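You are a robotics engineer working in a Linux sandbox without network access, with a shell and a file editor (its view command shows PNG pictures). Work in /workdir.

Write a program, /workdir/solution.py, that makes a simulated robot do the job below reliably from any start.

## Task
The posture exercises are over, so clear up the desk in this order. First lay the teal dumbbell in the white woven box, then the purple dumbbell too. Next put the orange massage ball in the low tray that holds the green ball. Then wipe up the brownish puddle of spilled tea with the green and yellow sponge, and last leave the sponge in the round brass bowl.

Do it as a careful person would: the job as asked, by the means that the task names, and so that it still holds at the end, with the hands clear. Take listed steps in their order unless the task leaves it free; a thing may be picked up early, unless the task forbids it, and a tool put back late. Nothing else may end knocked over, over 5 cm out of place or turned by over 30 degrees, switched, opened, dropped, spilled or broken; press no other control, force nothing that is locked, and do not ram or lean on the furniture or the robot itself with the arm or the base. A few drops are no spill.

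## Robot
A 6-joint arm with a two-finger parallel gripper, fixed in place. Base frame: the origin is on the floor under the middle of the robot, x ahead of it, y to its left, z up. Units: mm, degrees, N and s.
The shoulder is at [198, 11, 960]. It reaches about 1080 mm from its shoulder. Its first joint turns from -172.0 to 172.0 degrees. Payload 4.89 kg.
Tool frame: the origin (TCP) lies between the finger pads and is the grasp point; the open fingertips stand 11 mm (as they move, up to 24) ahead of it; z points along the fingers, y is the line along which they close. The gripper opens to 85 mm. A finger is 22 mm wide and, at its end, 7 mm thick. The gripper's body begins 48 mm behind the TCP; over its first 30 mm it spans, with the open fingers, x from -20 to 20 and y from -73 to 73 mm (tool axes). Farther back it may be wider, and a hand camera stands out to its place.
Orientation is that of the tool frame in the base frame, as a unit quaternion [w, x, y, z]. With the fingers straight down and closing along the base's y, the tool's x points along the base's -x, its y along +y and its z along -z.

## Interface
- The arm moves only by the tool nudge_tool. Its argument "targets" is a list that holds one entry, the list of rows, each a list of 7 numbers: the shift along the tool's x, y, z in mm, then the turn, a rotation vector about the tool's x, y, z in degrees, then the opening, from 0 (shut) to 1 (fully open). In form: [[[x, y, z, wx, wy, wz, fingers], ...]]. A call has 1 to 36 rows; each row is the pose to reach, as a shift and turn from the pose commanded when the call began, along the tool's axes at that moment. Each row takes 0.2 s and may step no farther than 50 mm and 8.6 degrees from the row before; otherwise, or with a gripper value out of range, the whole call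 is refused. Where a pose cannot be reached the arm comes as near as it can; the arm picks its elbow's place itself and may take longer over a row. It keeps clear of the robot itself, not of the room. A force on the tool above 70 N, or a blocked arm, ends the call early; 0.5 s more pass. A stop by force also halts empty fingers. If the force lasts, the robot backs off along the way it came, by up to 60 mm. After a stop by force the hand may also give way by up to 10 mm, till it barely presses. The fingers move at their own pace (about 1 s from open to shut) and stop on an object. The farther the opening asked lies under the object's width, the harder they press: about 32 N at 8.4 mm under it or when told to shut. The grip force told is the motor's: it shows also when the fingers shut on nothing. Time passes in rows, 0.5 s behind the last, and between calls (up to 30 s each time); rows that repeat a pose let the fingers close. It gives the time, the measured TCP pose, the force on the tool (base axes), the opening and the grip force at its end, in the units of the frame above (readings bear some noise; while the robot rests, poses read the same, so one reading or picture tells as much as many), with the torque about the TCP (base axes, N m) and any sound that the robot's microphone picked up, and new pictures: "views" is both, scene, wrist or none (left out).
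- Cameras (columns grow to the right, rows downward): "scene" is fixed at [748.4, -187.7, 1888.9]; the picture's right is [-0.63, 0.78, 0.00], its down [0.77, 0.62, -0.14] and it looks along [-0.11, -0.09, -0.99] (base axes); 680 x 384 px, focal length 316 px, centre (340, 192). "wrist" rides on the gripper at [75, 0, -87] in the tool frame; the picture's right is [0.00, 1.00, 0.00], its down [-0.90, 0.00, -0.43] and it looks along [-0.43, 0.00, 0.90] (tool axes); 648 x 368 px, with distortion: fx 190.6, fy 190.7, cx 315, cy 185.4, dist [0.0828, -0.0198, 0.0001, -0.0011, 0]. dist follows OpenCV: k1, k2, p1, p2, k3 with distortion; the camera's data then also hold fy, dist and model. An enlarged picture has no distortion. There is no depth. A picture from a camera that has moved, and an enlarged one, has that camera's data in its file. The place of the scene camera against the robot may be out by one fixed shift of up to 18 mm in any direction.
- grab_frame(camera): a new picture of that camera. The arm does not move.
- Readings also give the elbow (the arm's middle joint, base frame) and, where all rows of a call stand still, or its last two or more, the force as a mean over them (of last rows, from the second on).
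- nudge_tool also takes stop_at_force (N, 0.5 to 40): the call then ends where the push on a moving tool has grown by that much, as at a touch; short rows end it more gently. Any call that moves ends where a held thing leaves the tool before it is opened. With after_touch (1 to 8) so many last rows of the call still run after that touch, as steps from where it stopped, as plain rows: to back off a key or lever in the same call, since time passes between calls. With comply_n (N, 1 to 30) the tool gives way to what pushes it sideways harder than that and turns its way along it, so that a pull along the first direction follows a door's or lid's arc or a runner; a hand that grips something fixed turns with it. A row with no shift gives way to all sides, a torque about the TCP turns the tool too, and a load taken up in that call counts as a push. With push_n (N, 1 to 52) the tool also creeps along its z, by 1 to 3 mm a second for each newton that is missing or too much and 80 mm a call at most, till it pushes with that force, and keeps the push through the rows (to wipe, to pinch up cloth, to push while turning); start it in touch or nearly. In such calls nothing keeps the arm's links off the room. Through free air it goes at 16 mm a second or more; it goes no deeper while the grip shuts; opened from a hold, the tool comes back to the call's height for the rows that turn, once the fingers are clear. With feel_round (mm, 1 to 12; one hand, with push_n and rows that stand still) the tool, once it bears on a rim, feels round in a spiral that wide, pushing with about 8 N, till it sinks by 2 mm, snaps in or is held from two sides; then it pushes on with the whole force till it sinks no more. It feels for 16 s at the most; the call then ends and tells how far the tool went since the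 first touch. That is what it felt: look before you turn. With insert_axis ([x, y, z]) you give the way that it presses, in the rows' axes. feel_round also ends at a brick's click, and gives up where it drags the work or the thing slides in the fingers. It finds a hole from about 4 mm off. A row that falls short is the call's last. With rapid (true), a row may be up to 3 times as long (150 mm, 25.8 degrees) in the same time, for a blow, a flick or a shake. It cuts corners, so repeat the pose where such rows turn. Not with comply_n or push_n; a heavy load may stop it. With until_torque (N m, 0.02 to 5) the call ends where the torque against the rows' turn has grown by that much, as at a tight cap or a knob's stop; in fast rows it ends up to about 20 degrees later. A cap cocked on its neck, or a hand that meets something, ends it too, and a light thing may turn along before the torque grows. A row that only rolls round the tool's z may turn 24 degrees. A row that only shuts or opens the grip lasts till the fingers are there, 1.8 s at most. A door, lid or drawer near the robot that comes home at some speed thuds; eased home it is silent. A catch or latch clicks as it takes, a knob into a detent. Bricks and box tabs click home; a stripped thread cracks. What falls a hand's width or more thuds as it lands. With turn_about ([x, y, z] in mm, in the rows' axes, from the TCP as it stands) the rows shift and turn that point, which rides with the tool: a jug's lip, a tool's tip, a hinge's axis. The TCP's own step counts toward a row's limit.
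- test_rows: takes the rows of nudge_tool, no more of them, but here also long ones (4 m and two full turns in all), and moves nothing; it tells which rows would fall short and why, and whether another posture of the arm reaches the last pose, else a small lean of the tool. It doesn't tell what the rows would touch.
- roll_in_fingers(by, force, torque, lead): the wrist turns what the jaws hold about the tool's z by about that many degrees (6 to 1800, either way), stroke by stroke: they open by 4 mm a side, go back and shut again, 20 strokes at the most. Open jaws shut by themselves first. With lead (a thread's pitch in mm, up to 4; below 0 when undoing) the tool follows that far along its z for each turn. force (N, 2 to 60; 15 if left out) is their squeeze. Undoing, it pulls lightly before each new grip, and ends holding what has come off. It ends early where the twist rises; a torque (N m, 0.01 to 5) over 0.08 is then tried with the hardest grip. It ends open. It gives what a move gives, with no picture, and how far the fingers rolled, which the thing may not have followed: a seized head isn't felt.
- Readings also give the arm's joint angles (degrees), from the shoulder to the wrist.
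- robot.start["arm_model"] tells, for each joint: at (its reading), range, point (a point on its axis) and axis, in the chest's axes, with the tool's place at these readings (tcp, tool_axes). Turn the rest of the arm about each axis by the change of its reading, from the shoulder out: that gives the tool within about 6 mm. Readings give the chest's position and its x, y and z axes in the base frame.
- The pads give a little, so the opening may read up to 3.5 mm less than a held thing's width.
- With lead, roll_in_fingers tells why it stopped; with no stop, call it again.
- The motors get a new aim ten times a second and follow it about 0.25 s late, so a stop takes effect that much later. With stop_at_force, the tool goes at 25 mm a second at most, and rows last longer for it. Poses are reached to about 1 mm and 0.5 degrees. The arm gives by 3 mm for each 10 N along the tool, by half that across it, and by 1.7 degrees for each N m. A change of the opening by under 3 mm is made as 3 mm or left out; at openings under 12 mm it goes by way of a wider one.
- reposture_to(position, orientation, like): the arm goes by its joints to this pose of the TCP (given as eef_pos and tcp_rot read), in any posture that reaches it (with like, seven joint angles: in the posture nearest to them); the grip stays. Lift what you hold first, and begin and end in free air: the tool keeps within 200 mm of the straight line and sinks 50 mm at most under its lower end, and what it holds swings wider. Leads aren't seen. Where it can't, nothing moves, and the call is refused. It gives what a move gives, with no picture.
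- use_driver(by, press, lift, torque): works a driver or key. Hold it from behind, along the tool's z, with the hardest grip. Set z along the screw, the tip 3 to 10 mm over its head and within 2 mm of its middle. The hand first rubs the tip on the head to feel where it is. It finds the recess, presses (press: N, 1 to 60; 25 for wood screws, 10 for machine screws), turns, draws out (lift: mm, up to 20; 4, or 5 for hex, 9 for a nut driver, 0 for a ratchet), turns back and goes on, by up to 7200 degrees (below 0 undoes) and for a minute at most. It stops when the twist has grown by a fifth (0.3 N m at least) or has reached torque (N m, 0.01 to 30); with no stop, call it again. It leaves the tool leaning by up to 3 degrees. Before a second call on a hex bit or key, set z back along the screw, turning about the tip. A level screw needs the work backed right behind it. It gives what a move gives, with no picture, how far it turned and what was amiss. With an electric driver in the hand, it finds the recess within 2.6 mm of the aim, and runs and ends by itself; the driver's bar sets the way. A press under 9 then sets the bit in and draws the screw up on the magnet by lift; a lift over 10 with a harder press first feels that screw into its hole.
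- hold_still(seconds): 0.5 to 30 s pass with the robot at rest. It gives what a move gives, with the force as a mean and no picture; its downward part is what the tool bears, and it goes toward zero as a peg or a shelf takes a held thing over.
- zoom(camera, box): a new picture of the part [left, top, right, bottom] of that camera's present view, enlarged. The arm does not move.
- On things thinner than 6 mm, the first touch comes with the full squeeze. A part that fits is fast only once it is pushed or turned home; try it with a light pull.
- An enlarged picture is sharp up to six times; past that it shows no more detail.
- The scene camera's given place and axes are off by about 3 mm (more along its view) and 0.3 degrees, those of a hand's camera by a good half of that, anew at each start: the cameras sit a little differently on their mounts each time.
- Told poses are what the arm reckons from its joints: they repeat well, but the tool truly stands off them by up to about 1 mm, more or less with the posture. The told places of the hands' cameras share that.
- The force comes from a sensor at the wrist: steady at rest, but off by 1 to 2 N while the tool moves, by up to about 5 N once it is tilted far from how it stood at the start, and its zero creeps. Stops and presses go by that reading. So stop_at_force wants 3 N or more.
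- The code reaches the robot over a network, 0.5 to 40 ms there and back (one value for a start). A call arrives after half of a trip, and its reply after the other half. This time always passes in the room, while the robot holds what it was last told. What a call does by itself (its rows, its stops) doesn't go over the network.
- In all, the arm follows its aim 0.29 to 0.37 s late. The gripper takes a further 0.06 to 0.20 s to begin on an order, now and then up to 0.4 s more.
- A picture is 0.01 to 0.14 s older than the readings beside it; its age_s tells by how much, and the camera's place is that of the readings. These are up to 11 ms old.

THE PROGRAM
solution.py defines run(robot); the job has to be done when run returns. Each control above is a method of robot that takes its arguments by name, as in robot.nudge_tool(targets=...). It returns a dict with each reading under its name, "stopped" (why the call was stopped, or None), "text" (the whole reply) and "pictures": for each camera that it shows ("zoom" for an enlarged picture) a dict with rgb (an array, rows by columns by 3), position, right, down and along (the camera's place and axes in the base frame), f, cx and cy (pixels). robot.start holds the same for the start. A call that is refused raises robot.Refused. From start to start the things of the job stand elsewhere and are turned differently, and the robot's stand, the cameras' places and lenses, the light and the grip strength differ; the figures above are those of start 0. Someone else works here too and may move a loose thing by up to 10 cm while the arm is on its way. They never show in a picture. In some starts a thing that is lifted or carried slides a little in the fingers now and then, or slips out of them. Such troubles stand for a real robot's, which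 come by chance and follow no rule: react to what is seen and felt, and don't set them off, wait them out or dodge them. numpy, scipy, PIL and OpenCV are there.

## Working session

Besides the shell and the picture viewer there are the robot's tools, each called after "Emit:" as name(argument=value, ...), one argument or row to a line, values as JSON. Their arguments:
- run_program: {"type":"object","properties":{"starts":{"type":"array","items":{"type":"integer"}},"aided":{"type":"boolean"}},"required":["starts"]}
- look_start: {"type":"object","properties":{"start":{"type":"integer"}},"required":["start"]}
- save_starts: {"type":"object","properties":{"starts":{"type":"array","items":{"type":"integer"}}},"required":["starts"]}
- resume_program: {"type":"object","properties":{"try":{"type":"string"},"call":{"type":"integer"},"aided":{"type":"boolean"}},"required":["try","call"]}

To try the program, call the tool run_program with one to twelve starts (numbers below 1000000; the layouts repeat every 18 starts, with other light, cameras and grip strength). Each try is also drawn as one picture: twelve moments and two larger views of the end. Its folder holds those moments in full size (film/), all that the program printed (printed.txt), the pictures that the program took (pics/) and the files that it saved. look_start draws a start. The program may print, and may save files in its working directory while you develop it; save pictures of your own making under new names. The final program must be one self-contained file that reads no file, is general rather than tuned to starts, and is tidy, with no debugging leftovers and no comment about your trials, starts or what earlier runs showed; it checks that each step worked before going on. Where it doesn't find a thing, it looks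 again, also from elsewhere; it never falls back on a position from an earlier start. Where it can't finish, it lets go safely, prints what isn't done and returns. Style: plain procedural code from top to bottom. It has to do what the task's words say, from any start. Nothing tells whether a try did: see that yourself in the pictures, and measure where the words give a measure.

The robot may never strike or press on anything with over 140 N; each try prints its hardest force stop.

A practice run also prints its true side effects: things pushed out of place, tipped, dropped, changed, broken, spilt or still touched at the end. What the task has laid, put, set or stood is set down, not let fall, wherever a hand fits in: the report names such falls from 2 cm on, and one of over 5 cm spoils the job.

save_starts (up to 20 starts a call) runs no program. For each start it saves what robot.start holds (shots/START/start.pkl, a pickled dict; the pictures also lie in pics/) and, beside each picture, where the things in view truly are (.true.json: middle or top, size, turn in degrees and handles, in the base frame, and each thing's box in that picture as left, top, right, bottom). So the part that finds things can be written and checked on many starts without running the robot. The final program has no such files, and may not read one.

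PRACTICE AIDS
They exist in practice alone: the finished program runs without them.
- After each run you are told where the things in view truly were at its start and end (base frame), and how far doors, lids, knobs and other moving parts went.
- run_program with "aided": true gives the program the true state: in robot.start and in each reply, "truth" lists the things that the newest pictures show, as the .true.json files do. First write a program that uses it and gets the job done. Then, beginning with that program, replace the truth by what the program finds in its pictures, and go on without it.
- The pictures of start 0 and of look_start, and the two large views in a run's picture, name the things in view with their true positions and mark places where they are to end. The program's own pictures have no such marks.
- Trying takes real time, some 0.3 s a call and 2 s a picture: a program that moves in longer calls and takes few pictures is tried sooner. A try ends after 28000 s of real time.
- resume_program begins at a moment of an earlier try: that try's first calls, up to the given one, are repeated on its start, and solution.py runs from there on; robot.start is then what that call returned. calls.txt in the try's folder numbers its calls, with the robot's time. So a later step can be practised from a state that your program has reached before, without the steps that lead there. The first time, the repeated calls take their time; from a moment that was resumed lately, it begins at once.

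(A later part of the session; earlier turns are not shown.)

View /workdir/dev/t.png

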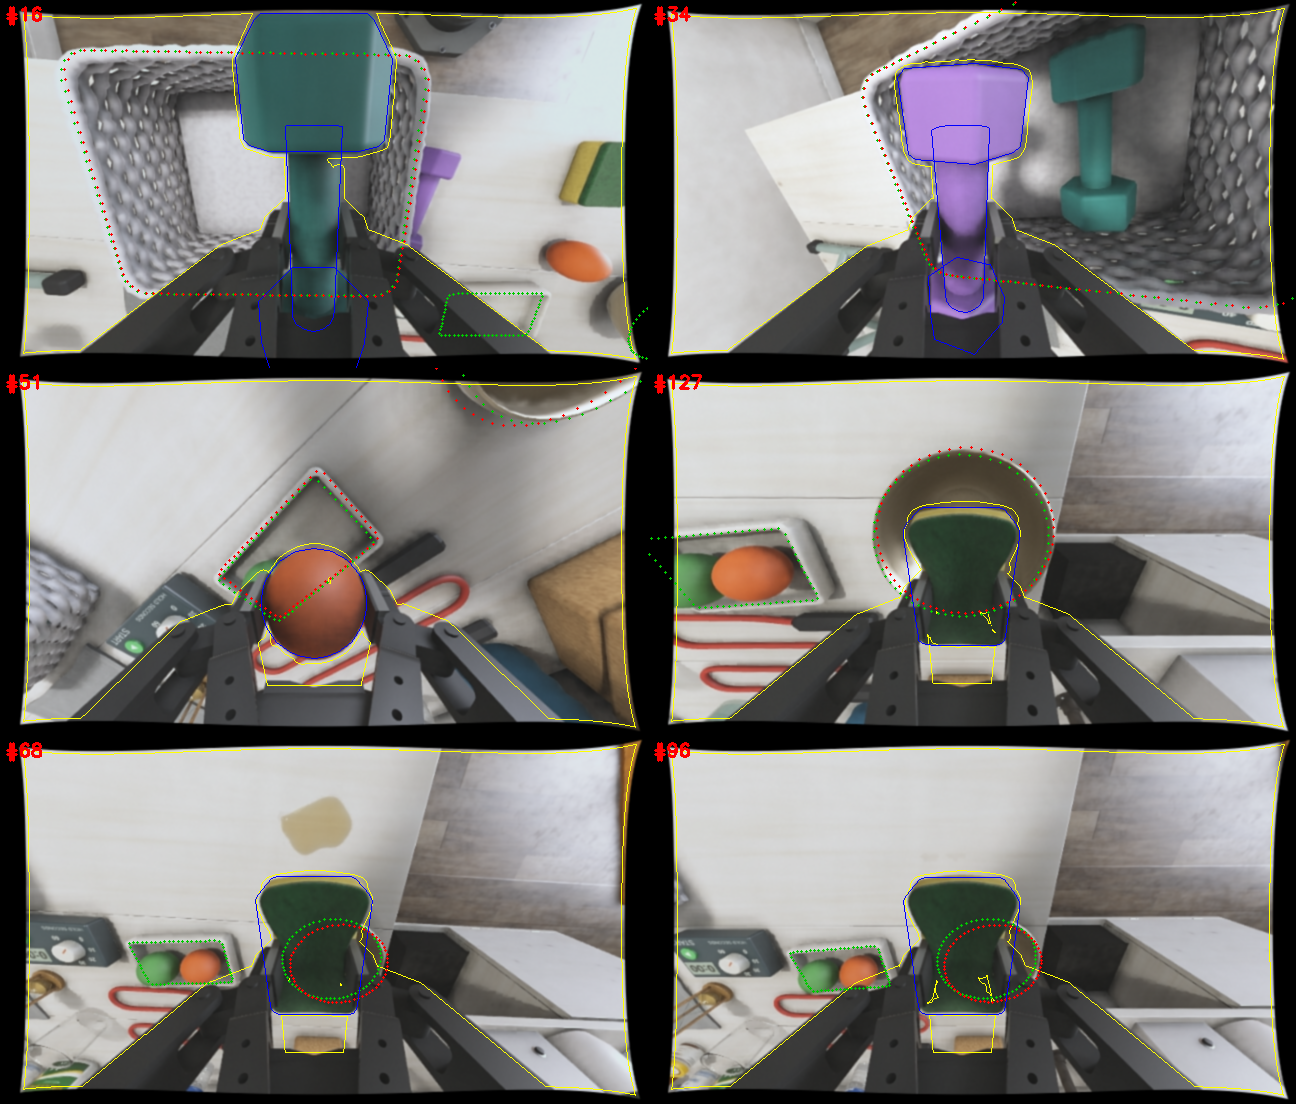

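```bash
cd /workdir; cat dev/p0_head.py dev/p1_vision.py
```

```text
"""Clear the desk: both dumbbells into the box, the ball into the tray, wipe up the tea, the sponge into the bowl.

The scene camera finds the things roughly and the hand camera measures them just before each grasp and
each set-down. Lengths are in mm and angles in degrees. A pose is a pair (position, rotation matrix).
"""
import itertools

import cv2
import numpy as np
from scipy.optimize import least_squares, minimize
from scipy.spatial.transform import Rotation

UP = np.array([0.0, 0.0, 1.0])
TOOL_DOWN = np.diag([-1.0, 1.0, -1.0])
USUAL_DESK_HEIGHT = 715.0
CLUTTER_HEIGHT = 60.0       # low things of no concern to the job reach this high over the desk
FULL_GAP = 85.0
APPROACH = 130.0            # the hand measures a thing from this far before the grasp
RELEASE_BACK_OFF = 28.0
SPONGE_SQUEEZE = 37.0       # the opening at which the sponge is held
WIPING_FORCE = 6.0
LANE_WIDTH = 60.0
HOPELESS = 150.0            # a plan that costs more would run into something

# Loose things: size along their own x, y and z, colour (hue from, hue to, least saturation), the width that
# the fingers grip, and how far the middle lies above what the thing rests on.
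LOOSE = {
    "teal dumbbell": dict(shape="dumbbell", size=(187, 74, 65), colour=(158, 194, 0.22), width=29, rest=32.5),
    "purple dumbbell": dict(shape="dumbbell", size=(168, 58, 52), colour=(252, 296, 0.19), width=29, rest=26),
    "orange ball": dict(shape="ball", size=(63, 63, 63), colour=(6, 29, 0.42), width=63, rest=31.5),
    "green ball": dict(shape="ball", size=(63, 63, 63), colour=(90, 145, 0.22), width=63, rest=31.5),
    "sponge": dict(shape="sponge", size=(90, 60, 32), colour=(90, 150, 0.22), width=60, rest=16),
}
HANDLE_LENGTH = 100.0

# Containers: half length, half width and corner radius of the rim's middle line, the wall's thickness, and
# the heights of the rim and of the floor over the desk.
CONTAINERS = {
    "box": dict(half=(145, 115), corner=24, wall=10, rim=135, floor=10, least_match=0.4),
    "tray": dict(half=(83.5, 49), corner=7, wall=7, rim=30, floor=6, least_match=0.3),
    "bowl": dict(half=(81, 81), corner=81, wall=4, rim=65, floor=7, least_match=0.5),
}


# ---------------------------------------------------------------- geometry

def turn(axis, degrees):
    """Rotation matrix (or matrices) about a base axis, given by its letter."""
    return spin(np.multiply.outer(degrees, np.eye(3)["xyz".index(axis)]))


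def spin(vector):
    """Rotation matrix (or matrices) of a rotation vector."""
    return Rotation.from_rotvec(vector, degrees=True).as_matrix()


def spin_of(matrix):
    return Rotation.from_matrix(matrix).as_rotvec(degrees=True)


def unit(vector):
    return vector / np.maximum(np.linalg.norm(vector, axis=-1, keepdims=True), 1e-9)


def heading(matrix):
    """Direction of a frame's x axis, seen from above."""
    return np.degrees(np.arctan2(matrix[..., 1, 0], matrix[..., 0, 0]))


def ring(x, radius, corners):
    angles = np.arange(corners) * 2 * np.pi / corners
    return np.column_stack([np.full(corners, float(x)), radius * np.cos(angles), radius * np.sin(angles)])


def rounded_rectangle(half, corner, spacing):
    """Evenly spaced points on the outline of a rectangle with round corners."""
    angles = np.radians(np.concatenate([np.linspace(90 * k, 90 * k + 90, 16) for k in range(4)]))
    centres = np.repeat([[1, 1], [-1, 1], [-1, -1], [1, -1]], 16, axis=0) * (np.array(half) - corner)
    line = centres + corner * np.column_stack([np.cos(angles), np.sin(angles)])
    line = np.vstack([line, line[:1]])
    run = np.concatenate([[0], np.cumsum(np.linalg.norm(np.diff(line, axis=0), axis=1))])
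    stations = np.linspace(0, run[-1], int(run[-1] / spacing), endpoint=False)
    return np.column_stack([np.interp(stations, run, line[:, k]) for k in range(2)])


def convex_parts(name):
    """A loose thing as a list of convex parts, each given by points in the thing's own frame."""
    length, width, height = LOOSE[name]["size"]
    shape = LOOSE[name]["shape"]
    if shape == "dumbbell":
        radius = (width / 2 + height / 3 ** 0.5) / 2
        inner, outer = HANDLE_LENGTH / 2, length / 2
        head = np.vstack([ring(inner, radius - 3, 6), ring(inner + 3, radius, 6),
                          ring(outer - 3, radius, 6), ring(outer, radius - 3, 6)])
        handle = np.vstack([ring(x, LOOSE[name]["width"] / 2, 16) for x in (-inner - 10, inner + 10)])
        return [head, -head, handle]
    if shape == "ball":
        return [np.vstack([ring(length / 2 * np.sin(a), length / 2 * np.cos(a), 24)
                           for a in np.radians(np.arange(-84, 85, 12))])]
    edge = rounded_rectangle((length / 2, width / 2), 6, 4)
    return [np.vstack([np.column_stack([edge, np.full(len(edge), z)]) for z in (-height / 2, height / 2)])]


def fingertip_reach(gap):
    """How far the fingertips stand ahead of the TCP at this opening."""
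    return np.sqrt(57.0 ** 2 - (gap / 2 - 6) ** 2) - 32.7


def hand_parts(gap):
    """The hand as groups of spheres (x, y, z, radius) in the tool frame: both fingers first, then the rest."""
    tip, pad = fingertip_reach(gap), gap / 2
    finger = [(x, pad + 3.5, tip - 3.5, 3.5) for x in (-7.5, 0, 7.5)]
    finger += [(x, pad + 6.3, tip - back, 6.5) for x in (-5, 5) for back in (13, 24, 35)]
    knuckle, root = np.array([pad + 24.5, tip - 49]), np.array([62, -58 - 0.32 * gap])
    link = [(x, *(knuckle + (root - knuckle) * k / 4), 7) for x in (-8, 8) for k in range(5)]
    link += [(x, y, z, 8) for x in (-12, 12) for y, z in ((pad + 8, tip - 45), (13, -75))]
    finger, link, mirror = np.array(finger), np.array(link), np.array([1, -1, 1, 1])
    palm = np.array([(0, y, z, 20) for y in (-21, 0, 21) for z in (-66, -86)], float)
    rear = np.array([(0, 0, -125, 40), (0, 0, -155, 40), (0, 0, -190, 42), (0, 0, -242, 62),
                     (-38, 0, -96, 21), (80, 0, -99, 22), (55, 0, -113, 10)], float)
    return [finger, finger * mirror, link, link * mirror, palm, rear]


# ---------------------------------------------------------------- pictures

def project(view, points):
    offset = points - view["position"]
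    depth = np.maximum(offset @ view["along"], 2.0)
    return np.stack([view["cx"] + view["f"] * (offset @ view["right"]) / depth,
                     view["cy"] + view["f"] * (offset @ view["down"]) / depth], axis=-1)


def back_project(view, pixels, height):
    """Where the rays through these pixels meet the level plane at this height."""
    rays = (view["along"] + np.outer((pixels[:, 0] - view["cx"]) / view["f"], view["right"])
            + np.outer((pixels[:, 1] - view["cy"]) / view["f"], view["down"]))
    return view["position"] + rays * ((height - view["position"][2]) / np.minimum(rays[:, 2], -0.05))[:, None]


def outlines(view, parts, pose):
    """The outline in the picture of each convex part."""
    projected = [project(view, pose[0] + part @ pose[1].T) for part in parts]
    return [pixels[cv2.convexHull(pixels.astype(np.float32), returnPoints=False)[:, 0]] for pixels in projected]


def silhouette(view, parts, pose, margin=0):
    mask = np.zeros(view["seen"].shape, np.uint8)
    for outline in outlines(view, parts, pose):
        cv2.fillConvexPoly(mask, np.round(np.clip(outline, -3000, 3000) * 8).astype(np.int32), 1, shift=3)
    return grow(mask, margin)


def grow(mask, pixels):
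    kernel = cv2.getStructuringElement(cv2.MORPH_ELLIPSE, (2 * pixels + 1, 2 * pixels + 1))
    return cv2.dilate(mask.astype(np.uint8), kernel) > 0


def prepare(picture):
    """A view: the picture without distortion, in colours measured against the pale desk."""
    view = {key: np.array(picture[key], float) for key in ("position", "right", "down", "along")}
    view.update(f=picture["f"], cx=picture["cx"] - 0.5, cy=picture["cy"] - 0.5)
    rgb = picture["rgb"].astype(np.float32) / 255
    seen = np.ones(rgb.shape[:2], np.float32)
    if picture.get("dist") is not None:
        lens = np.array([[view["f"], 0, view["cx"]], [0, picture.get("fy", view["f"]), view["cy"]], [0, 0, 1]])
        plain = np.array([[view["f"], 0, view["cx"]], [0, view["f"], view["cy"]], [0, 0, 1]])
        rgb, seen = (cv2.undistort(layer, lens, np.array(picture["dist"], float), None, plain) for layer in (rgb, seen))
    rgb = cv2.GaussianBlur(rgb, (0, 0), 0.7)
    brightest = rgb.max(axis=2)
    pale = (rgb.min(axis=2) > 0.75 * brightest) & (brightest >= np.percentile(brightest, 65))
    white = np.median(rgb[pale], axis=0) if pale.any() else np.ones(3, np.float32)
    view["rgb"] = rgb / np.maximum(white, 0.05)
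    view["hsv"] = cv2.cvtColor(view["rgb"], cv2.COLOR_RGB2HSV)
    view["seen"] = ~grow(np.pad(seen < 0.99, 1, constant_values=True), 2)[1:-1, 1:-1]
    return view


def hide_hand(view, tool, gap):
    """Mark the pixels that the hand covers as unseen."""
    steps = np.vstack([np.eye(3), -np.eye(3)])
    parts = [(group[:, None, :3] + group[:, None, 3:] * steps).reshape(-1, 3) for group in hand_parts(gap)[:-1]]
    view["seen"] = view["seen"] & ~silhouette(view, parts, tool, 5)


def hue_mask(hsv, low, high, saturation, value=0.07):
    return (hsv[..., 0] > low) & (hsv[..., 0] < high) & (hsv[..., 1] > saturation) & (hsv[..., 2] > value)


def colour_mask(view, name):
    mask = hue_mask(view["hsv"], *LOOSE[name]["colour"])
    if name == "sponge":
        mask |= hue_mask(view["hsv"], 43, 91, 0.3)
    return cv2.morphologyEx(mask.astype(np.uint8), cv2.MORPH_OPEN, np.ones((3, 3), np.uint8)) > 0


def top_view(view, layer, centre, height, half, cell):
    """A layer of the view as seen from straight above on a level plane; also what is seen, and the cells' places."""
    ticks = np.arange(-half, half + cell, cell)
    places = np.stack(np.meshgrid(centre[0] + ticks, centre[1] + ticks), axis=-1)
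    pixels = project(view, np.dstack([places, np.full(places.shape[:2], height)])).astype(np.float32)
    pixels_per_cell = cell * view["f"] / max(view["position"][2] - height, 50)
    if pixels_per_cell > 1.5:
        layer = cv2.GaussianBlur(layer, (0, 0), 0.35 * pixels_per_cell)
    seen = cv2.remap(view["seen"].astype(np.float32), pixels, None, cv2.INTER_LINEAR) > 0.99
    return cv2.remap(layer, pixels, None, cv2.INTER_LINEAR), seen, places


# ---------------------------------------------------------------- finding loose things

def fit_outline(view, parts, mask, pose, slack):
    """Shift and turn a pose till the thing's outline lies on the mask's edge.

    slack tells how far it may be expected to go along and about each of its own axes; 0 holds it.
    """
    edge = mask & grow(~mask, 1) & ~grow(~view["seen"], 1)
    pixels = np.argwhere(edge)[:, ::-1].astype(float)
    pixels = pixels[::max(1, len(pixels) // 250)]
    if len(pixels) < 12:
        return pose
    slack = np.array(slack, float)
    free = slack > 0
    pixel_size = max((pose[0] - view["position"]) @ view["along"], 50) / view["f"]

    def moved(values):
        change = np.zeros(6)
        change[free] = values
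        return pose[0] + pose[1] @ change[:3], pose[1] @ spin(change[3:])

    def misfit(values, tolerance):
        distance = np.full(len(pixels), np.inf)
        for outline in outlines(view, parts, moved(values)):
            sides = np.roll(outline, -1, axis=0) - outline
            normals = unit(np.column_stack([sides[:, 1], -sides[:, 0]]))
            distance = np.minimum(distance, (pixels @ normals.T - (outline * normals).sum(axis=1)).max(axis=1))
        error = (distance + 0.5) / tolerance
        # An edge inside the outline may be that of something in front, so it pulls less than one outside.
        cost = np.where(error > 0, 2 * (np.sqrt(1 + error ** 2) - 1), np.log1p(error ** 2))
        return np.concatenate([np.sign(error) * np.sqrt(cost), values / slack[free]])

    values = np.zeros(free.sum())
    for tolerance in (max(2.5, 6 / pixel_size), max(1.0, 1 / pixel_size)):
        values = least_squares(misfit, values, args=(tolerance,), max_nfev=25, xtol=1e-3, ftol=1e-4).x
    return moved(values)


def agreement(view, parts, mask, pose):
    """How well a pose's silhouette and the mask agree (0 to 1), and the share of the silhouette that is seen."""
    shape = silhouette(view, parts, pose)
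    whole = sum(cv2.contourArea(outline.astype(np.float32)) for outline in outlines(view, parts, pose))
    union = ((shape | mask) & view["seen"]).sum()
    return (shape & mask & view["seen"]).sum() / max(union, 1), (shape & view["seen"]).sum() / max(whole, 1)


def find_loose(view, name, level, near=None, radius=np.inf):
    """The best match for a loose thing that rests on about this level: its pose and quality, or None."""
    spec, parts = LOOSE[name], convex_parts(name)
    height = level + spec["rest"]
    footprint = spec["size"][0] * spec["size"][1]
    count, labels, stats, middles = cv2.connectedComponentsWithStats(
        (colour_mask(view, name) & view["seen"]).astype(np.uint8))
    places = back_project(view, middles, height)
    pixel_size = ((places - view["position"]) @ view["along"]) / view["f"]
    areas = stats[:, cv2.CC_STAT_AREA] * pixel_size ** 2
    best = None
    for label in np.argsort(-areas):
        if label == 0 or not 0.15 * footprint < areas[label] < 6 * footprint:
            continue
        if near is not None and np.linalg.norm(places[label, :2] - near[:2]) > radius:
            continue
        members = [label]
        if spec["shape"] == "dumbbell":
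            members = [k for k in range(1, count) if areas[k] > 0.03 * footprint
                       and np.linalg.norm(places[k] - places[label]) < spec["size"][0]]
        mask = np.isin(labels, members)
        points = back_project(view, np.argwhere(mask)[:, ::-1], height)
        axis = np.linalg.eigh(np.cov(points[:, :2].T))[1][:, -1]
        yaw = np.degrees(np.arctan2(axis[1], axis[0]))
        for extra in (0, 60, 120) if name == "sponge" else (0,):
            slack = (50, 50, 0, 0, 0, 0 if spec["shape"] == "ball" else 40)
            pose = fit_outline(view, parts, mask, (points.mean(axis=0), turn("z", yaw + extra)), slack)
            quality, share = agreement(view, parts, mask, pose)
            if share > 0.4 and (best is None or quality > best["quality"]):
                best = dict(pose=pose, quality=quality, share=share, mask=mask)
    return best


# ---------------------------------------------------------------- finding containers

def blur_seen(layer, seen, sigma):
    weight = seen.astype(np.float32)
    return cv2.GaussianBlur(layer * weight, (0, 0), sigma) / np.maximum(cv2.GaussianBlur(weight, (0, 0), sigma), 1e-3)


def rim_evidence(name, rgb, seen, cell):
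    """Maps that tell a container's rim, each with how far outside the rim's middle line it is to be read."""
    wall = CONTAINERS[name]["wall"]
    grey = rgb.mean(axis=2)
    if name == "bowl":
        warmth = (rgb[..., 0] - rgb[..., 2]) / np.maximum(rgb[..., 0], 0.05)
        brass = np.clip((warmth - 0.1) / 0.06, -1, 1)
        brass[hue_mask(cv2.cvtColor(rgb, cv2.COLOR_RGB2HSV), 60, 360, 0.1) | (warmth > 0.55)] = -1
        shade = np.clip((0.72 - grey) / 0.2, -1, 1)
        return [(0.25 * brass, -7), (0.25 * brass, -20), (0.25 * shade, -5), (-0.125 * shade, 6), (-0.125 * brass, 7)]
    around = blur_seen(grey, seen, wall / cell)
    ridge = np.clip((blur_seen(grey, seen, 0.2 * wall / cell) - around) / (0.1 * np.maximum(around, 0.1)), -1, 1)
    coloured = cv2.cvtColor(rgb, cv2.COLOR_RGB2HSV)[..., 1] > 0.2
    return [(0.65 * np.where(coloured, -1, ridge), 0), (-0.35 * ridge, -wall)]


def find_container(view, name, desk, centre, radius, holding=None):
    """The best match for a container's rim within radius of centre: its pose and quality.

    holding is a point that must lie inside it.
    """
    spec = CONTAINERS[name]
    cell = 1.5 if name == "tray" else 2.5
    span = int(np.hypot(*spec["half"]) / cell) + 8
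    rim_height = desk + spec["rim"] - 0.3 * spec["wall"]
    rgb, seen, places = top_view(view, view["rgb"], centre, rim_height, radius + (span + 8) * cell, cell)
    layers = []
    for evidence, offset in rim_evidence(name, rgb, seen, cell):
        line = rounded_rectangle(np.add(spec["half"], offset), max(spec["corner"] + offset, 1), 3)
        layers.append(((evidence * seen).astype(np.float32), line))
    middles = places[span:-span, span:-span]
    allowed = np.linalg.norm(middles - centre[:2], axis=2) <= radius
    best = (-np.inf, None)
    for yaw in (0,) if name == "bowl" else np.arange(0, 180, 3.0):
        axes = turn("z", yaw)[:2, :2]
        score = 0
        for evidence, line in layers:
            template = np.zeros((2 * span + 1, 2 * span + 1), np.float32)
            np.add.at(template, tuple(np.round(line @ axes.T / cell + span).astype(int).T[::-1]), 1 / len(line))
            score = score + cv2.matchTemplate(evidence, template, cv2.TM_CCORR)
        fits = allowed
        if holding is not None:
            fits = fits & (np.abs((holding[:2] - middles) @ axes) < np.subtract(spec["half"], 18)).all(axis=2)
        score = np.where(fits, score, -np.inf)
        cell_index = np.unravel_index(score.argmax(), score.shape)
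        if score[cell_index] > best[0]:
            best = (score[cell_index], np.append(middles[cell_index], yaw))
    if best[1] is None:
        return None

    def mean_along(layer, line, guess):
        cells = ((guess[:2] + line @ turn("z", guess[2])[:2, :2].T - places[0, 0]) / cell).astype(np.float32)
        return float(cv2.remap(layer, cells[None], None, cv2.INTER_LINEAR).mean())

    result = minimize(lambda guess: -sum(mean_along(*layer, guess) for layer in layers), best[1], method="Nelder-Mead",
                      options=dict(initial_simplex=best[1] + np.vstack([np.zeros(3), 1.5 * np.eye(3)]), xatol=0.1))
    share = mean_along(seen.astype(np.float32), layers[0][1], result.x)
    return dict(pose=(np.append(result.x[:2], desk), turn("z", result.x[2])),
                quality=-result.fun / max(share, 0.3), share=share)


# ---------------------------------------------------------------- finding the tea

def bare_desk(hsv):
    return (hsv[..., 1] < 0.13) & (hsv[..., 2] > 0.55)


def tan_patches(view, desk, centre, half, cell):
    """Each tan patch on the desk's plane: its cells' places, and how unlike tea it looks (0 is just like tea)."""
    rgb, seen, places = top_view(view, view["rgb"], centre, desk, half, cell)
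    hsv = cv2.cvtColor(rgb, cv2.COLOR_RGB2HSV)
    count, labels, stats, _ = cv2.connectedComponentsWithStats((hue_mask(hsv, 25, 60, 0.13, 0.45) & seen).astype(np.uint8))
    pale, patches = bare_desk(hsv), []
    for label in range(1, count):
        if not 6 < stats[label, cv2.CC_STAT_AREA] * cell ** 2 < 40000:
            continue
        patch = labels == label
        core = ~grow(~patch, round(5 / cell))
        hue, saturation, value = hsv[core if core.any() else patch].T
        surround = grow(patch, round(15 / cell)) & ~grow(patch, round(5 / cell)) & seen
        pale_share = pale[surround].sum() / max(surround.sum(), 1)
        signs = [(np.median(hue) - 42) / 5, (np.median(saturation) - 0.27) / 0.07, value.std() / 0.05,
                 (1 - pale_share) / 0.15, max(0.7 - core.sum() / patch.sum(), 0) / 0.15]
        patches.append(dict(points=places[patch], area=patch.sum() * cell ** 2, pale_share=pale_share,
                            oddness=np.linalg.norm(signs)))
    return patches


def find_puddle(view, desk, centre, half):
    """The places that the puddle covers, or None."""
    patches = [patch for patch in tan_patches(view, desk, centre, half, 2.5)
               if patch["area"] > 800 and patch["oddness"] < 2.8]
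    return min(patches, key=lambda patch: patch["oddness"])["points"] if patches else None


def desk_room(view, desk, centre):
    """A map round centre of how far each place is from the desk's edge or from anything that stands on it."""
    cell = 2.5
    rgb, seen, places = top_view(view, view["rgb"], centre, desk, 300, cell)
    hsv = cv2.cvtColor(rgb, cv2.COLOR_RGB2HSV)
    free = (bare_desk(hsv) & (hsv[..., 2] > 0.72) | hue_mask(hsv, 33, 150, 0.1, 0.2) & (hsv[..., 0] > 60)
            | hue_mask(hsv, 33, 61, 0.08, 0.7)) & seen
    free = cv2.morphologyEx(free.astype(np.uint8), cv2.MORPH_CLOSE, np.ones((7, 7), np.uint8))
    return dict(room=cv2.distanceTransform(free, cv2.DIST_L2, 5) * cell, corner=places[0, 0], cell=cell)


def room_at(room_map, points):
    cells = np.round((points[..., :2] - room_map["corner"]) / room_map["cell"]).astype(int)
    cells = np.clip(cells, 0, len(room_map["room"]) - 1)
    return room_map["room"][cells[..., 1], cells[..., 0]]
```

```bash
cd /workdir; cat dev/p2_plan.py dev/p3_move.py
```

```text
# ---------------------------------------------------------------- reach and clearance

def arm_geometry(start):
    """The lengths that decide what the arm can reach, from the robot's model of itself."""
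    model = start["arm_model"]
    points, axes = np.array(model["point"]), np.array(model["axis"])

    def link(a, b):
        offset = points[b] - points[a]
        return np.linalg.norm(offset - axes[1] * (offset @ axes[1]))

    return dict(base=points[0] + start["chest position"], stretch=link(1, 3) + link(3, 4) - 8,
                sideways=(points[6] - points[0]) @ axes[1], wrist=abs((points[6] - points[4]) @ axes[5]),
                tool=(model["tcp"] - points[5]) @ axes[6])


def posture(job, position, rotation):
    """For tool poses: the reach to spare, and the angles of the first and the last joint."""
    arm = job["arm"]
    fingers = rotation[..., 2]
    wrist = position - arm["tool"] * fingers - arm["base"]
    radius = np.maximum(np.hypot(wrist[..., 0], wrist[..., 1]), abs(arm["sideways"]) + 1)
    first = np.arctan2(wrist[..., 1], wrist[..., 0]) - np.arcsin(arm["sideways"] / radius)
    across = np.stack([-np.sin(first), np.cos(first), 0 * first], axis=-1)
    outward = unit(np.cross(fingers, across))
    stretch = np.linalg.norm(wrist - arm["wrist"] * outward - arm["sideways"] * across, axis=-1)
    last = np.arctan2((outward * rotation[..., 1]).sum(axis=-1), -(outward * rotation[..., 0]).sum(axis=-1))
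    return arm["stretch"] - stretch, np.degrees(first), np.degrees(last)


def outward_at(job, position):
    return unit((position - job["arm"]["base"]) * [1, 1, 0])


def within_reach(job, position, rotation):
    """The position, drawn toward the robot as far as is needed to reach it."""
    for _ in range(4):
        spare = posture(job, position, rotation)[0]
        position = position + outward_at(job, position) * np.minimum(spare, 0)[..., None]
    return position


def solid_distance(*excesses):
    """Signed distance to a solid, from how far points lie beyond it in mutually square directions."""
    excess = np.stack(excesses, axis=-1)
    return np.linalg.norm(np.maximum(excess, 0), axis=-1) + np.minimum(excess.max(axis=-1), 0)


def rim_offset(name, local):
    """How far points (in a container's frame) lie outside its rim's middle line, seen from above."""
    spec = CONTAINERS[name]
    beyond = np.abs(local[..., :2]) - spec["half"] + spec["corner"]
    return solid_distance(beyond[..., 0], beyond[..., 1]) - spec["corner"]


def distance_to(name, pose, points):
    local = (points - pose[0]) @ pose[1]
    if name in CONTAINERS:
        spec = CONTAINERS[name]
        return solid_distance(np.abs(rim_offset(name, local)) - spec["wall"] / 2, local[..., 2] - spec["rim"])
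    spec = LOOSE[name]
    half = np.array(spec["size"]) / 2
    if spec["shape"] == "ball":
        return np.linalg.norm(local, axis=-1) - half[0]
    if spec["shape"] == "sponge":
        return solid_distance(*np.moveaxis(np.abs(local) - half, -1, 0))
    along, off_axis = np.abs(local[..., 0]), np.hypot(local[..., 1], local[..., 2])
    head = solid_distance(np.maximum(along - half[0], HANDLE_LENGTH / 2 - along), off_axis - half[1])
    return np.minimum(head, solid_distance(along - half[0], off_axis - spec["width"] / 2))


def body_spheres(name):
    """A loose thing's surface as spheres (x, y, z, radius) in its own frame."""
    length, width, _ = LOOSE[name]["size"]
    if LOOSE[name]["shape"] == "ball":
        return np.array([[0, 0, 0, length / 2]])
    if LOOSE[name]["shape"] == "sponge":
        points = convex_parts(name)[0][::4]
    else:
        stations = np.linspace(HANDLE_LENGTH / 2, length / 2, 3)
        points = np.vstack([ring(side * x, width / 2, 6) for x in stations for side in (-1, 1)])
    return np.column_stack([points, np.zeros(len(points))])


def placed(spheres, position, rotation):
    return position[..., None, :] + spheres[:, :3] @ np.swapaxes(rotation, -1, -2)


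def clearances(job, spheres, position, rotation, ignore=()):
    """For each known thing, the least gap between it and the spheres at each of the poses."""
    centres = placed(spheres, position, rotation)
    return [(distance_to(name, pose, centres) - spheres[:, 3]).min(axis=-1) for name, pose in job["things"].items()
            if name not in ignore and np.linalg.norm(position[..., :2] - pose[0][:2], axis=-1).min() < 400]


def crowding(gaps):
    """A cost that grows as gaps get narrow, and steeply once they close."""
    return sum((np.maximum(14 - gap, 0) / 3) ** 2 + 10 * np.maximum(3 - gap, 0) for gap in gaps)


def hand_cost(job, gap, position, rotation, floor, ignore=()):
    """Crowding of the hand by the things, by the floor under it and by low clutter; endless out of reach."""
    parts = hand_parts(gap)
    spheres = np.vstack(parts)
    heights = placed(spheres, position, rotation)[..., 2] - spheres[:, 3]
    gaps = clearances(job, spheres, position, rotation, ignore)
    gaps.append(2 * (heights.min(axis=-1) - floor))
    gaps.append(heights[..., -len(parts[-1]):].min(axis=-1) - job["desk"] - 30)
    spare, _, last = posture(job, position, rotation)
    return crowding(gaps) + np.where((spare < 0) | (np.abs(last) > 165), np.inf, 0)


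def container_of(job, position):
    for name in CONTAINERS:
        if name in job["things"]:
            centre, rotation = job["things"][name]
            if rim_offset(name, (position - centre) @ rotation) < -8:
                return name
    return None


def level_at(job, position):
    container = container_of(job, position)
    return job["desk"] + (CONTAINERS[container]["floor"] if container else 0)


def lean_of(rotation):
    return np.degrees(np.arccos(np.clip(-rotation[..., 2, 2], -1, 1)))


def detour(job, position, rotation):
    """A small cost for the way from the present pose, so that a plan is kept unless another is clearly better."""
    here = tool_pose(job)
    alike = (np.einsum("...ij,ij->...", rotation, here[1]) - 1) / 2
    away = np.linalg.norm(position[..., :2] - here[0][:2], axis=-1)
    return 0.003 * np.degrees(np.arccos(np.clip(alike, -1, 1))) + 0.01 * np.minimum(away, 100)


# ---------------------------------------------------------------- planning

def release_gap(name):
    return {"dumbbell": 46, "ball": 72, "sponge": 72}[LOOSE[name]["shape"]]


def closed_gap(name):
    return SPONGE_SQUEEZE if name == "sponge" else LOOSE[name]["width"]


def hover_lift(container):
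    """How far above its resting place a thing hovers before it is lowered."""
    spec = CONTAINERS[container]
    return max(spec["rim"] - spec["floor"] + 28, 95)


def resting_spots(job, name, container):
    """Poses in which a thing could be laid in a container, and their costs; some lean outward to gain reach."""
    centre, axes = job["things"][container]
    shape = LOOSE[name]["shape"]
    yaws, leans = np.arange(0, 360, 15), (0, 8, 16, 24, 32, 40)
    if container == "box":
        offsets, leans = itertools.product(np.arange(-70, 71, 10), np.arange(-48, 49, 8)), (0, 8, 16)
    elif container == "tray":
        offsets = itertools.product(np.arange(-48, 49, 4), (-8, 0, 8))
    else:
        offsets = itertools.product((-14, -7, 0, 7, 14), repeat=2)
    grid = np.array([(*offset, yaw, lean) for offset in offsets for yaw in yaws for lean in leans], float)
    position = centre + grid[:, :2] @ axes[:, :2].T
    tilt = np.cross(outward_at(job, position), UP) * grid[:, 3:]
    rotation = spin(tilt) @ axes @ turn("z", grid[:, 2])
    spheres = body_spheres(name)
    lowest = (placed(spheres, 0 * position, rotation)[..., 2] - spheres[:, 3]).min(axis=1)
    position[:, 2] = job["desk"] + CONTAINERS[container]["floor"] - lowest
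    cost = grid[:, 3] * {"dumbbell": 0.6, "ball": 0.2, "sponge": 0.3}[shape]
    cost = cost + crowding(clearances(job, spheres, position, rotation, ignore=[name]))
    if container == "bowl":
        cost = cost + 0.01 * (grid[:, :2] ** 2).sum(axis=1)
    if shape == "dumbbell" and not any(container_of(job, job["things"][other][0]) == container
                                       for other in LOOSE if other != name and other in job["things"]):
        # The first dumbbell lies square and to one side, to leave room for the second.
        aside = np.abs(((position - centre) * rotation[:, :, 1]).sum(axis=1))
        cost = cost + 0.3 * np.maximum(50 - aside, 0) + np.where(grid[:, 2] % 90 == 0, 0, 20)
    keep = np.flatnonzero(cost < cost.min() + 30)
    return position[keep], rotation[keep], cost[keep]


def plan_set_down(job, name, container, spots, grasp):
    """The best tool pose for laying down a thing; grasp is the tool's pose in the thing's frame."""
    position, rotation = spots[0] + spots[1] @ grasp[0], spots[1] @ grasp[1]
    lift = hover_lift(container)
    spare, _, last = posture(job, position, rotation)
    spare = np.minimum(spare, posture(job, position + lift * UP, rotation)[0])
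    cost = spots[2] + 0.002 * np.abs(last) + 0.05 * np.maximum(15 - spare, 0) + detour(job, position, rotation)
    most_lean = 32 if container == "box" else 46
    usable = np.flatnonzero((spare > 0) & (np.abs(last) < 165) & (lean_of(rotation) < most_lean))
    best = (np.inf, None)
    floor = job["desk"] + CONTAINERS[container]["floor"]
    usable = usable[np.argsort(cost[usable])]
    for batch in np.split(usable, np.arange(100, len(usable), 100)):
        if not len(batch) or cost[batch[0]] >= best[0]:
            break
        here, axes = position[batch], rotation[batch]
        back = here - RELEASE_BACK_OFF * axes[..., 2]
        stages = [(closed_gap(name), here), (closed_gap(name), here + 40 * UP), (release_gap(name), here),
                  (release_gap(name), back), (release_gap(name), back + 45 * UP)]
        total = cost[batch] + np.max([hand_cost(job, gap, at, axes, floor, [name]) for gap, at in stages], axis=0)
        if total.min() < best[0]:
            best = (total.min(), (here[total.argmin()], axes[total.argmin()]))
    return best


def grasp_choices(name):
    """Tool poses in the thing's own frame, each with the opening to come with and a cost."""
    shape = LOOSE[name]["shape"]
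    steps = (0, -10, 10, -20, 20, -28, 28)
    options = {"dumbbell": ((0, 180), steps, steps, (6, 10, 13), (46, 58)),
               "ball": (range(0, 360, 15), (0, -15, 15, -30, 30), (0, -15, 15, -30, 30), (4, 8), (85,)),
               "sponge": ((0, 180), steps + (-35, 35), (0,), (0,), (85,))}[shape]
    yaw, pitch, roll, back, gap = np.array(list(itertools.product(*options)), float).T
    rotation = turn("z", yaw) @ turn("x", roll) @ turn("y", pitch) @ TOOL_DOWN
    position = -back[:, None] * rotation[..., 2]
    if shape == "sponge":
        # Only its upper part is pinched, so that the fingertips stay off the desk while wiping.
        pinch = 4 + 6 * np.abs(np.sin(np.radians(pitch)))
        position = pinch[:, None] * UP - (fingertip_reach(SPONGE_SQUEEZE) - 8) * rotation[..., 2]
    cost = 0.05 * np.abs(pitch) + 0.06 * np.abs(roll) + 0.2 * (back - back.min())
    return position, rotation, gap, cost


def plan_grasp(job, name, container):
    """The grasp that has room both here and in the container: the tool's pose and the opening, or None."""
    centre, axes = job["things"][name]
    local_position, local_rotation, gaps, cost = grasp_choices(name)
    position, rotation = centre + local_position @ axes.T, axes @ local_rotation
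    floor = level_at(job, centre)
    for gap in np.unique(gaps):
        pick = gaps == gap
        here, tool = position[pick], rotation[pick]
        stages = [hand_cost(job, gap, here - back * tool[..., 2], tool, floor) for back in (0, 20, 45, 75, APPROACH)]
        stages += [hand_cost(job, closed_gap(name), here + rise * UP, tool, floor, [name]) for rise in (0, 30, 60)]
        cost[pick] += np.max(stages, axis=0)
    cost += 0.002 * np.abs(posture(job, position, rotation)[2])
    cost += detour(job, position - APPROACH * rotation[..., 2], rotation)
    spots = None if LOOSE[name]["shape"] == "ball" else resting_spots(job, name, container)
    least = 0 if spots is None else spots[2].min()
    best = (np.inf, None)
    for index in np.argsort(cost)[:150]:
        if cost[index] + least >= best[0] or cost[index] > HOPELESS:
            break
        total = cost[index]
        if spots is not None:
            grasp = (local_position[index], local_rotation[index])
            total += min(plan_set_down(job, name, container, spots, grasp)[0], HOPELESS)
        if total < best[0]:
            best = (total, ((position[index], rotation[index]), gaps[index]))
    return best[1]


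def plan_strokes(job, wet, last_direction):
    """Side-by-side strokes over the wet places: the sponge's rotation, the direction, and the strokes' ends."""
    grasp = job["grasp"]
    spheres = body_spheres("sponge")
    best = (np.inf, None)
    for direction, side in itertools.product(range(0, 360, 15), (-90, 90)):
        axes = turn("z", direction)
        along, across = (wet @ axes[:2, :2]).T
        lanes = max(1, int(np.ceil(np.ptp(across) / LANE_WIDTH)))
        strokes = []
        for middle in across.min() + np.ptp(across) * (np.arange(lanes) + 0.5) / lanes:
            covered = along[np.abs(across - middle) < 50]
            if len(covered):
                strokes.append([axes @ [end, middle, job["desk"] + LOOSE["sponge"]["rest"]]
                                for end in (covered.min() - 22, covered.max() + 20)])
        strokes = np.array(strokes)
        path = np.concatenate([np.linspace(*stroke, 6) for stroke in strokes])
        rotation = np.broadcast_to(turn("z", direction + side), (len(path), 3, 3))
        tool = (path + rotation @ grasp[0], rotation @ grasp[1])
        cost = (hand_cost(job, SPONGE_SQUEEZE, *tool, job["desk"] - 20, ["sponge"])
                + crowding(clearances(job, spheres, path, rotation, ["sponge"])) + detour(job, *tool)).max()
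        cost += 0.5 * len(strokes)
        if job["room"] is not None:
            # The sponge pushes some tea ahead of it, so a stroke must not end toward the desk's edge.
            cost += 0.2 * np.maximum(85 - room_at(job["room"], strokes[:, 1] + 15 * axes[:, 0]), 0).max()
            cost += 0.2 * np.maximum(45 - room_at(job["room"], strokes[:, 0]), 0).max()
        if last_direction is not None:
            cost += 1.5 * abs(np.cos(np.radians(direction - last_direction)))
        if cost < best[0]:
            best = (cost, (rotation[0], direction, strokes))
    return best[1]


# ---------------------------------------------------------------- moving

def tool_pose(job):
    w, x, y, z = job["reading"]["tcp_rot"]
    return np.array(job["reading"]["eef_pos"], float), Rotation.from_quat([x, y, z, w]).as_matrix()


def held_pose(job):
    position, rotation = tool_pose(job)
    axes = rotation @ job["grasp"][1].T
    return position - axes @ job["grasp"][0], axes


def grasp_of(tool, thing):
    """The tool's pose in the thing's frame."""
    return (tool[0] - thing[0]) @ thing[1], thing[1].T @ tool[1]


def grip_is_full(job):
    reading = job["reading"]
    if job["held"] == "sponge":
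        return reading["gripper_force"] > 1.5
    return -7 < reading["finger_gap"] - LOOSE[job["held"]]["width"] < 5


def send(job, rows, **options):
    """Run rows; tells whether a touch that was asked for ended them. Any other stop is a setback."""
    reading = job["reading"] = job["robot"].nudge_tool(
        targets=[[[*map(float, row), job["opening"] / FULL_GAP] for row in rows]], **options)
    touched = bool(reading["stopped"]) and "as much as was asked" in reading["stopped"]
    if reading["stopped"] and not touched:
        raise RuntimeError(reading["stopped"])
    if job["held"] and not grip_is_full(job):
        raise RuntimeError(f"the {job['held']} is no longer between the fingers")
    return touched


def set_fingers(job, gap):
    job["opening"] = float(gap)
    send(job, np.zeros((5, 6)))


def rest(job, seconds):
    job["reading"] = job["robot"].hold_still(seconds=seconds)


def yaw_and_lean(job, pose):
    """A tool's rotation as a turn about the vertical, counted as the wrist has to wind, and a lean before it."""
    x, y, z, w = Rotation.from_matrix(pose[1] @ TOOL_DOWN).as_quat()
    _, first, last = posture(job, *pose)
    yaw = 2 * np.degrees(np.arctan2(z, w))
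    yaw += 360 * np.round((first - last - yaw) / 360)
    return yaw, spin_of(turn("z", -yaw) @ pose[1] @ TOOL_DOWN)


def path_between(job, start, end, shares):
    (yaw, lean), (end_yaw, end_lean) = yaw_and_lean(job, start), yaw_and_lean(job, end)
    rotation = turn("z", yaw + (end_yaw - yaw) * shares) @ spin(lean + np.outer(shares, end_lean - lean)) @ TOOL_DOWN
    return within_reach(job, start[0] + np.outer(shares, end[0] - start[0]), rotation), rotation


def glide(job, end, step=40.0, eased=True, **options):
    """Move in a straight line, by at most step a row; tells whether a touch ended the move."""
    start = tool_pose(job)
    position, rotation = path_between(job, start, end, np.linspace(0, 1, 41))
    fastest = max(np.linalg.norm(np.diff(position, axis=0), axis=1).max() / step,
                  np.linalg.norm(spin_of(np.swapaxes(rotation[:-1], 1, 2) @ rotation[1:]), axis=1).max() / 8)
    count = max(1, int(np.ceil(40 * fastest * (1.5 if eased else 1))))
    shares = np.arange(1, count + 1) / count
    if eased:
        shares = np.append(shares ** 2 * (3 - 2 * shares), 1)
    position, rotation = path_between(job, start, end, shares)
    turned = np.abs(yaw_and_lean(job, end)[0] - yaw_and_lean(job, start)[0])
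    for batch in np.array_split(np.arange(len(shares)), max(-(-len(shares) // 36), 3 if turned > 150 else 1)):
        rows = np.hstack([(position[batch] - start[0]) @ start[1], spin_of(start[1].T @ rotation[batch])])
        if send(job, rows, **options):
            return True
        start = position[batch[-1]], rotation[batch[-1]]
    return False


def shift(job, offset, step=25.0, **options):
    position, rotation = tool_pose(job)
    return glide(job, (position + offset, rotation), step, **options)


def is_at(job, pose, distance, angle):
    position, rotation = tool_pose(job)
    return np.linalg.norm(pose[0] - position) < distance and np.linalg.norm(spin_of(rotation.T @ pose[1])) < angle


def travel(job, end):
    """Go to a pose in free air: up, across at the lowest height that clears everything, and down."""
    start = tool_pose(job)
    spheres = np.vstack(hand_parts(max(job["opening"], job["reading"]["finger_gap"])))
    if job["held"]:
        load = body_spheres(job["held"])
        spheres = np.vstack([spheres, np.column_stack([(load[:, :3] - job["grasp"][0]) @ job["grasp"][1], load[:, 3]])])

    def room_along(a, b):
        position, rotation = path_between(job, a, b, np.linspace(0, 1, 40))
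        over_clutter = placed(spheres, position, rotation)[..., 2] - spheres[:, 3] - job["desk"] - CLUTTER_HEIGHT
        return min(np.min(gap) for gap in clearances(job, spheres, position, rotation, [job["held"]]) + [over_clutter])

    wanted = min(20, room_along(end, end) - 3)
    if not is_at(job, end, 25, 10) and room_along(start, end) < wanted:
        for height in max(start[0][2], end[0][2]) + np.arange(0, 200, 15):
            over_start, over_end = ((np.append(pose[0][:2], height), pose[1]) for pose in (start, end))
            if room_along(over_start, over_end) >= wanted:
                break
        for corner in (over_start, over_end):
            if not is_at(job, corner, 3, 2):
                glide(job, corner)
    if not is_at(job, end, 1.5, 0.7):
        glide(job, end)


def facing_outward(job, position):
    """The straight-down tool rotation at which the hand camera looks away from the robot."""
    return turn("z", posture(job, position, TOOL_DOWN)[1]) @ TOOL_DOWN


def park(job):
    """Bring the hand where the arm hides nothing of the desk from the scene camera."""
    position = job["arm"]["base"] + [270, -300, 90]
    travel(job, (position, facing_outward(job, position)))
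```

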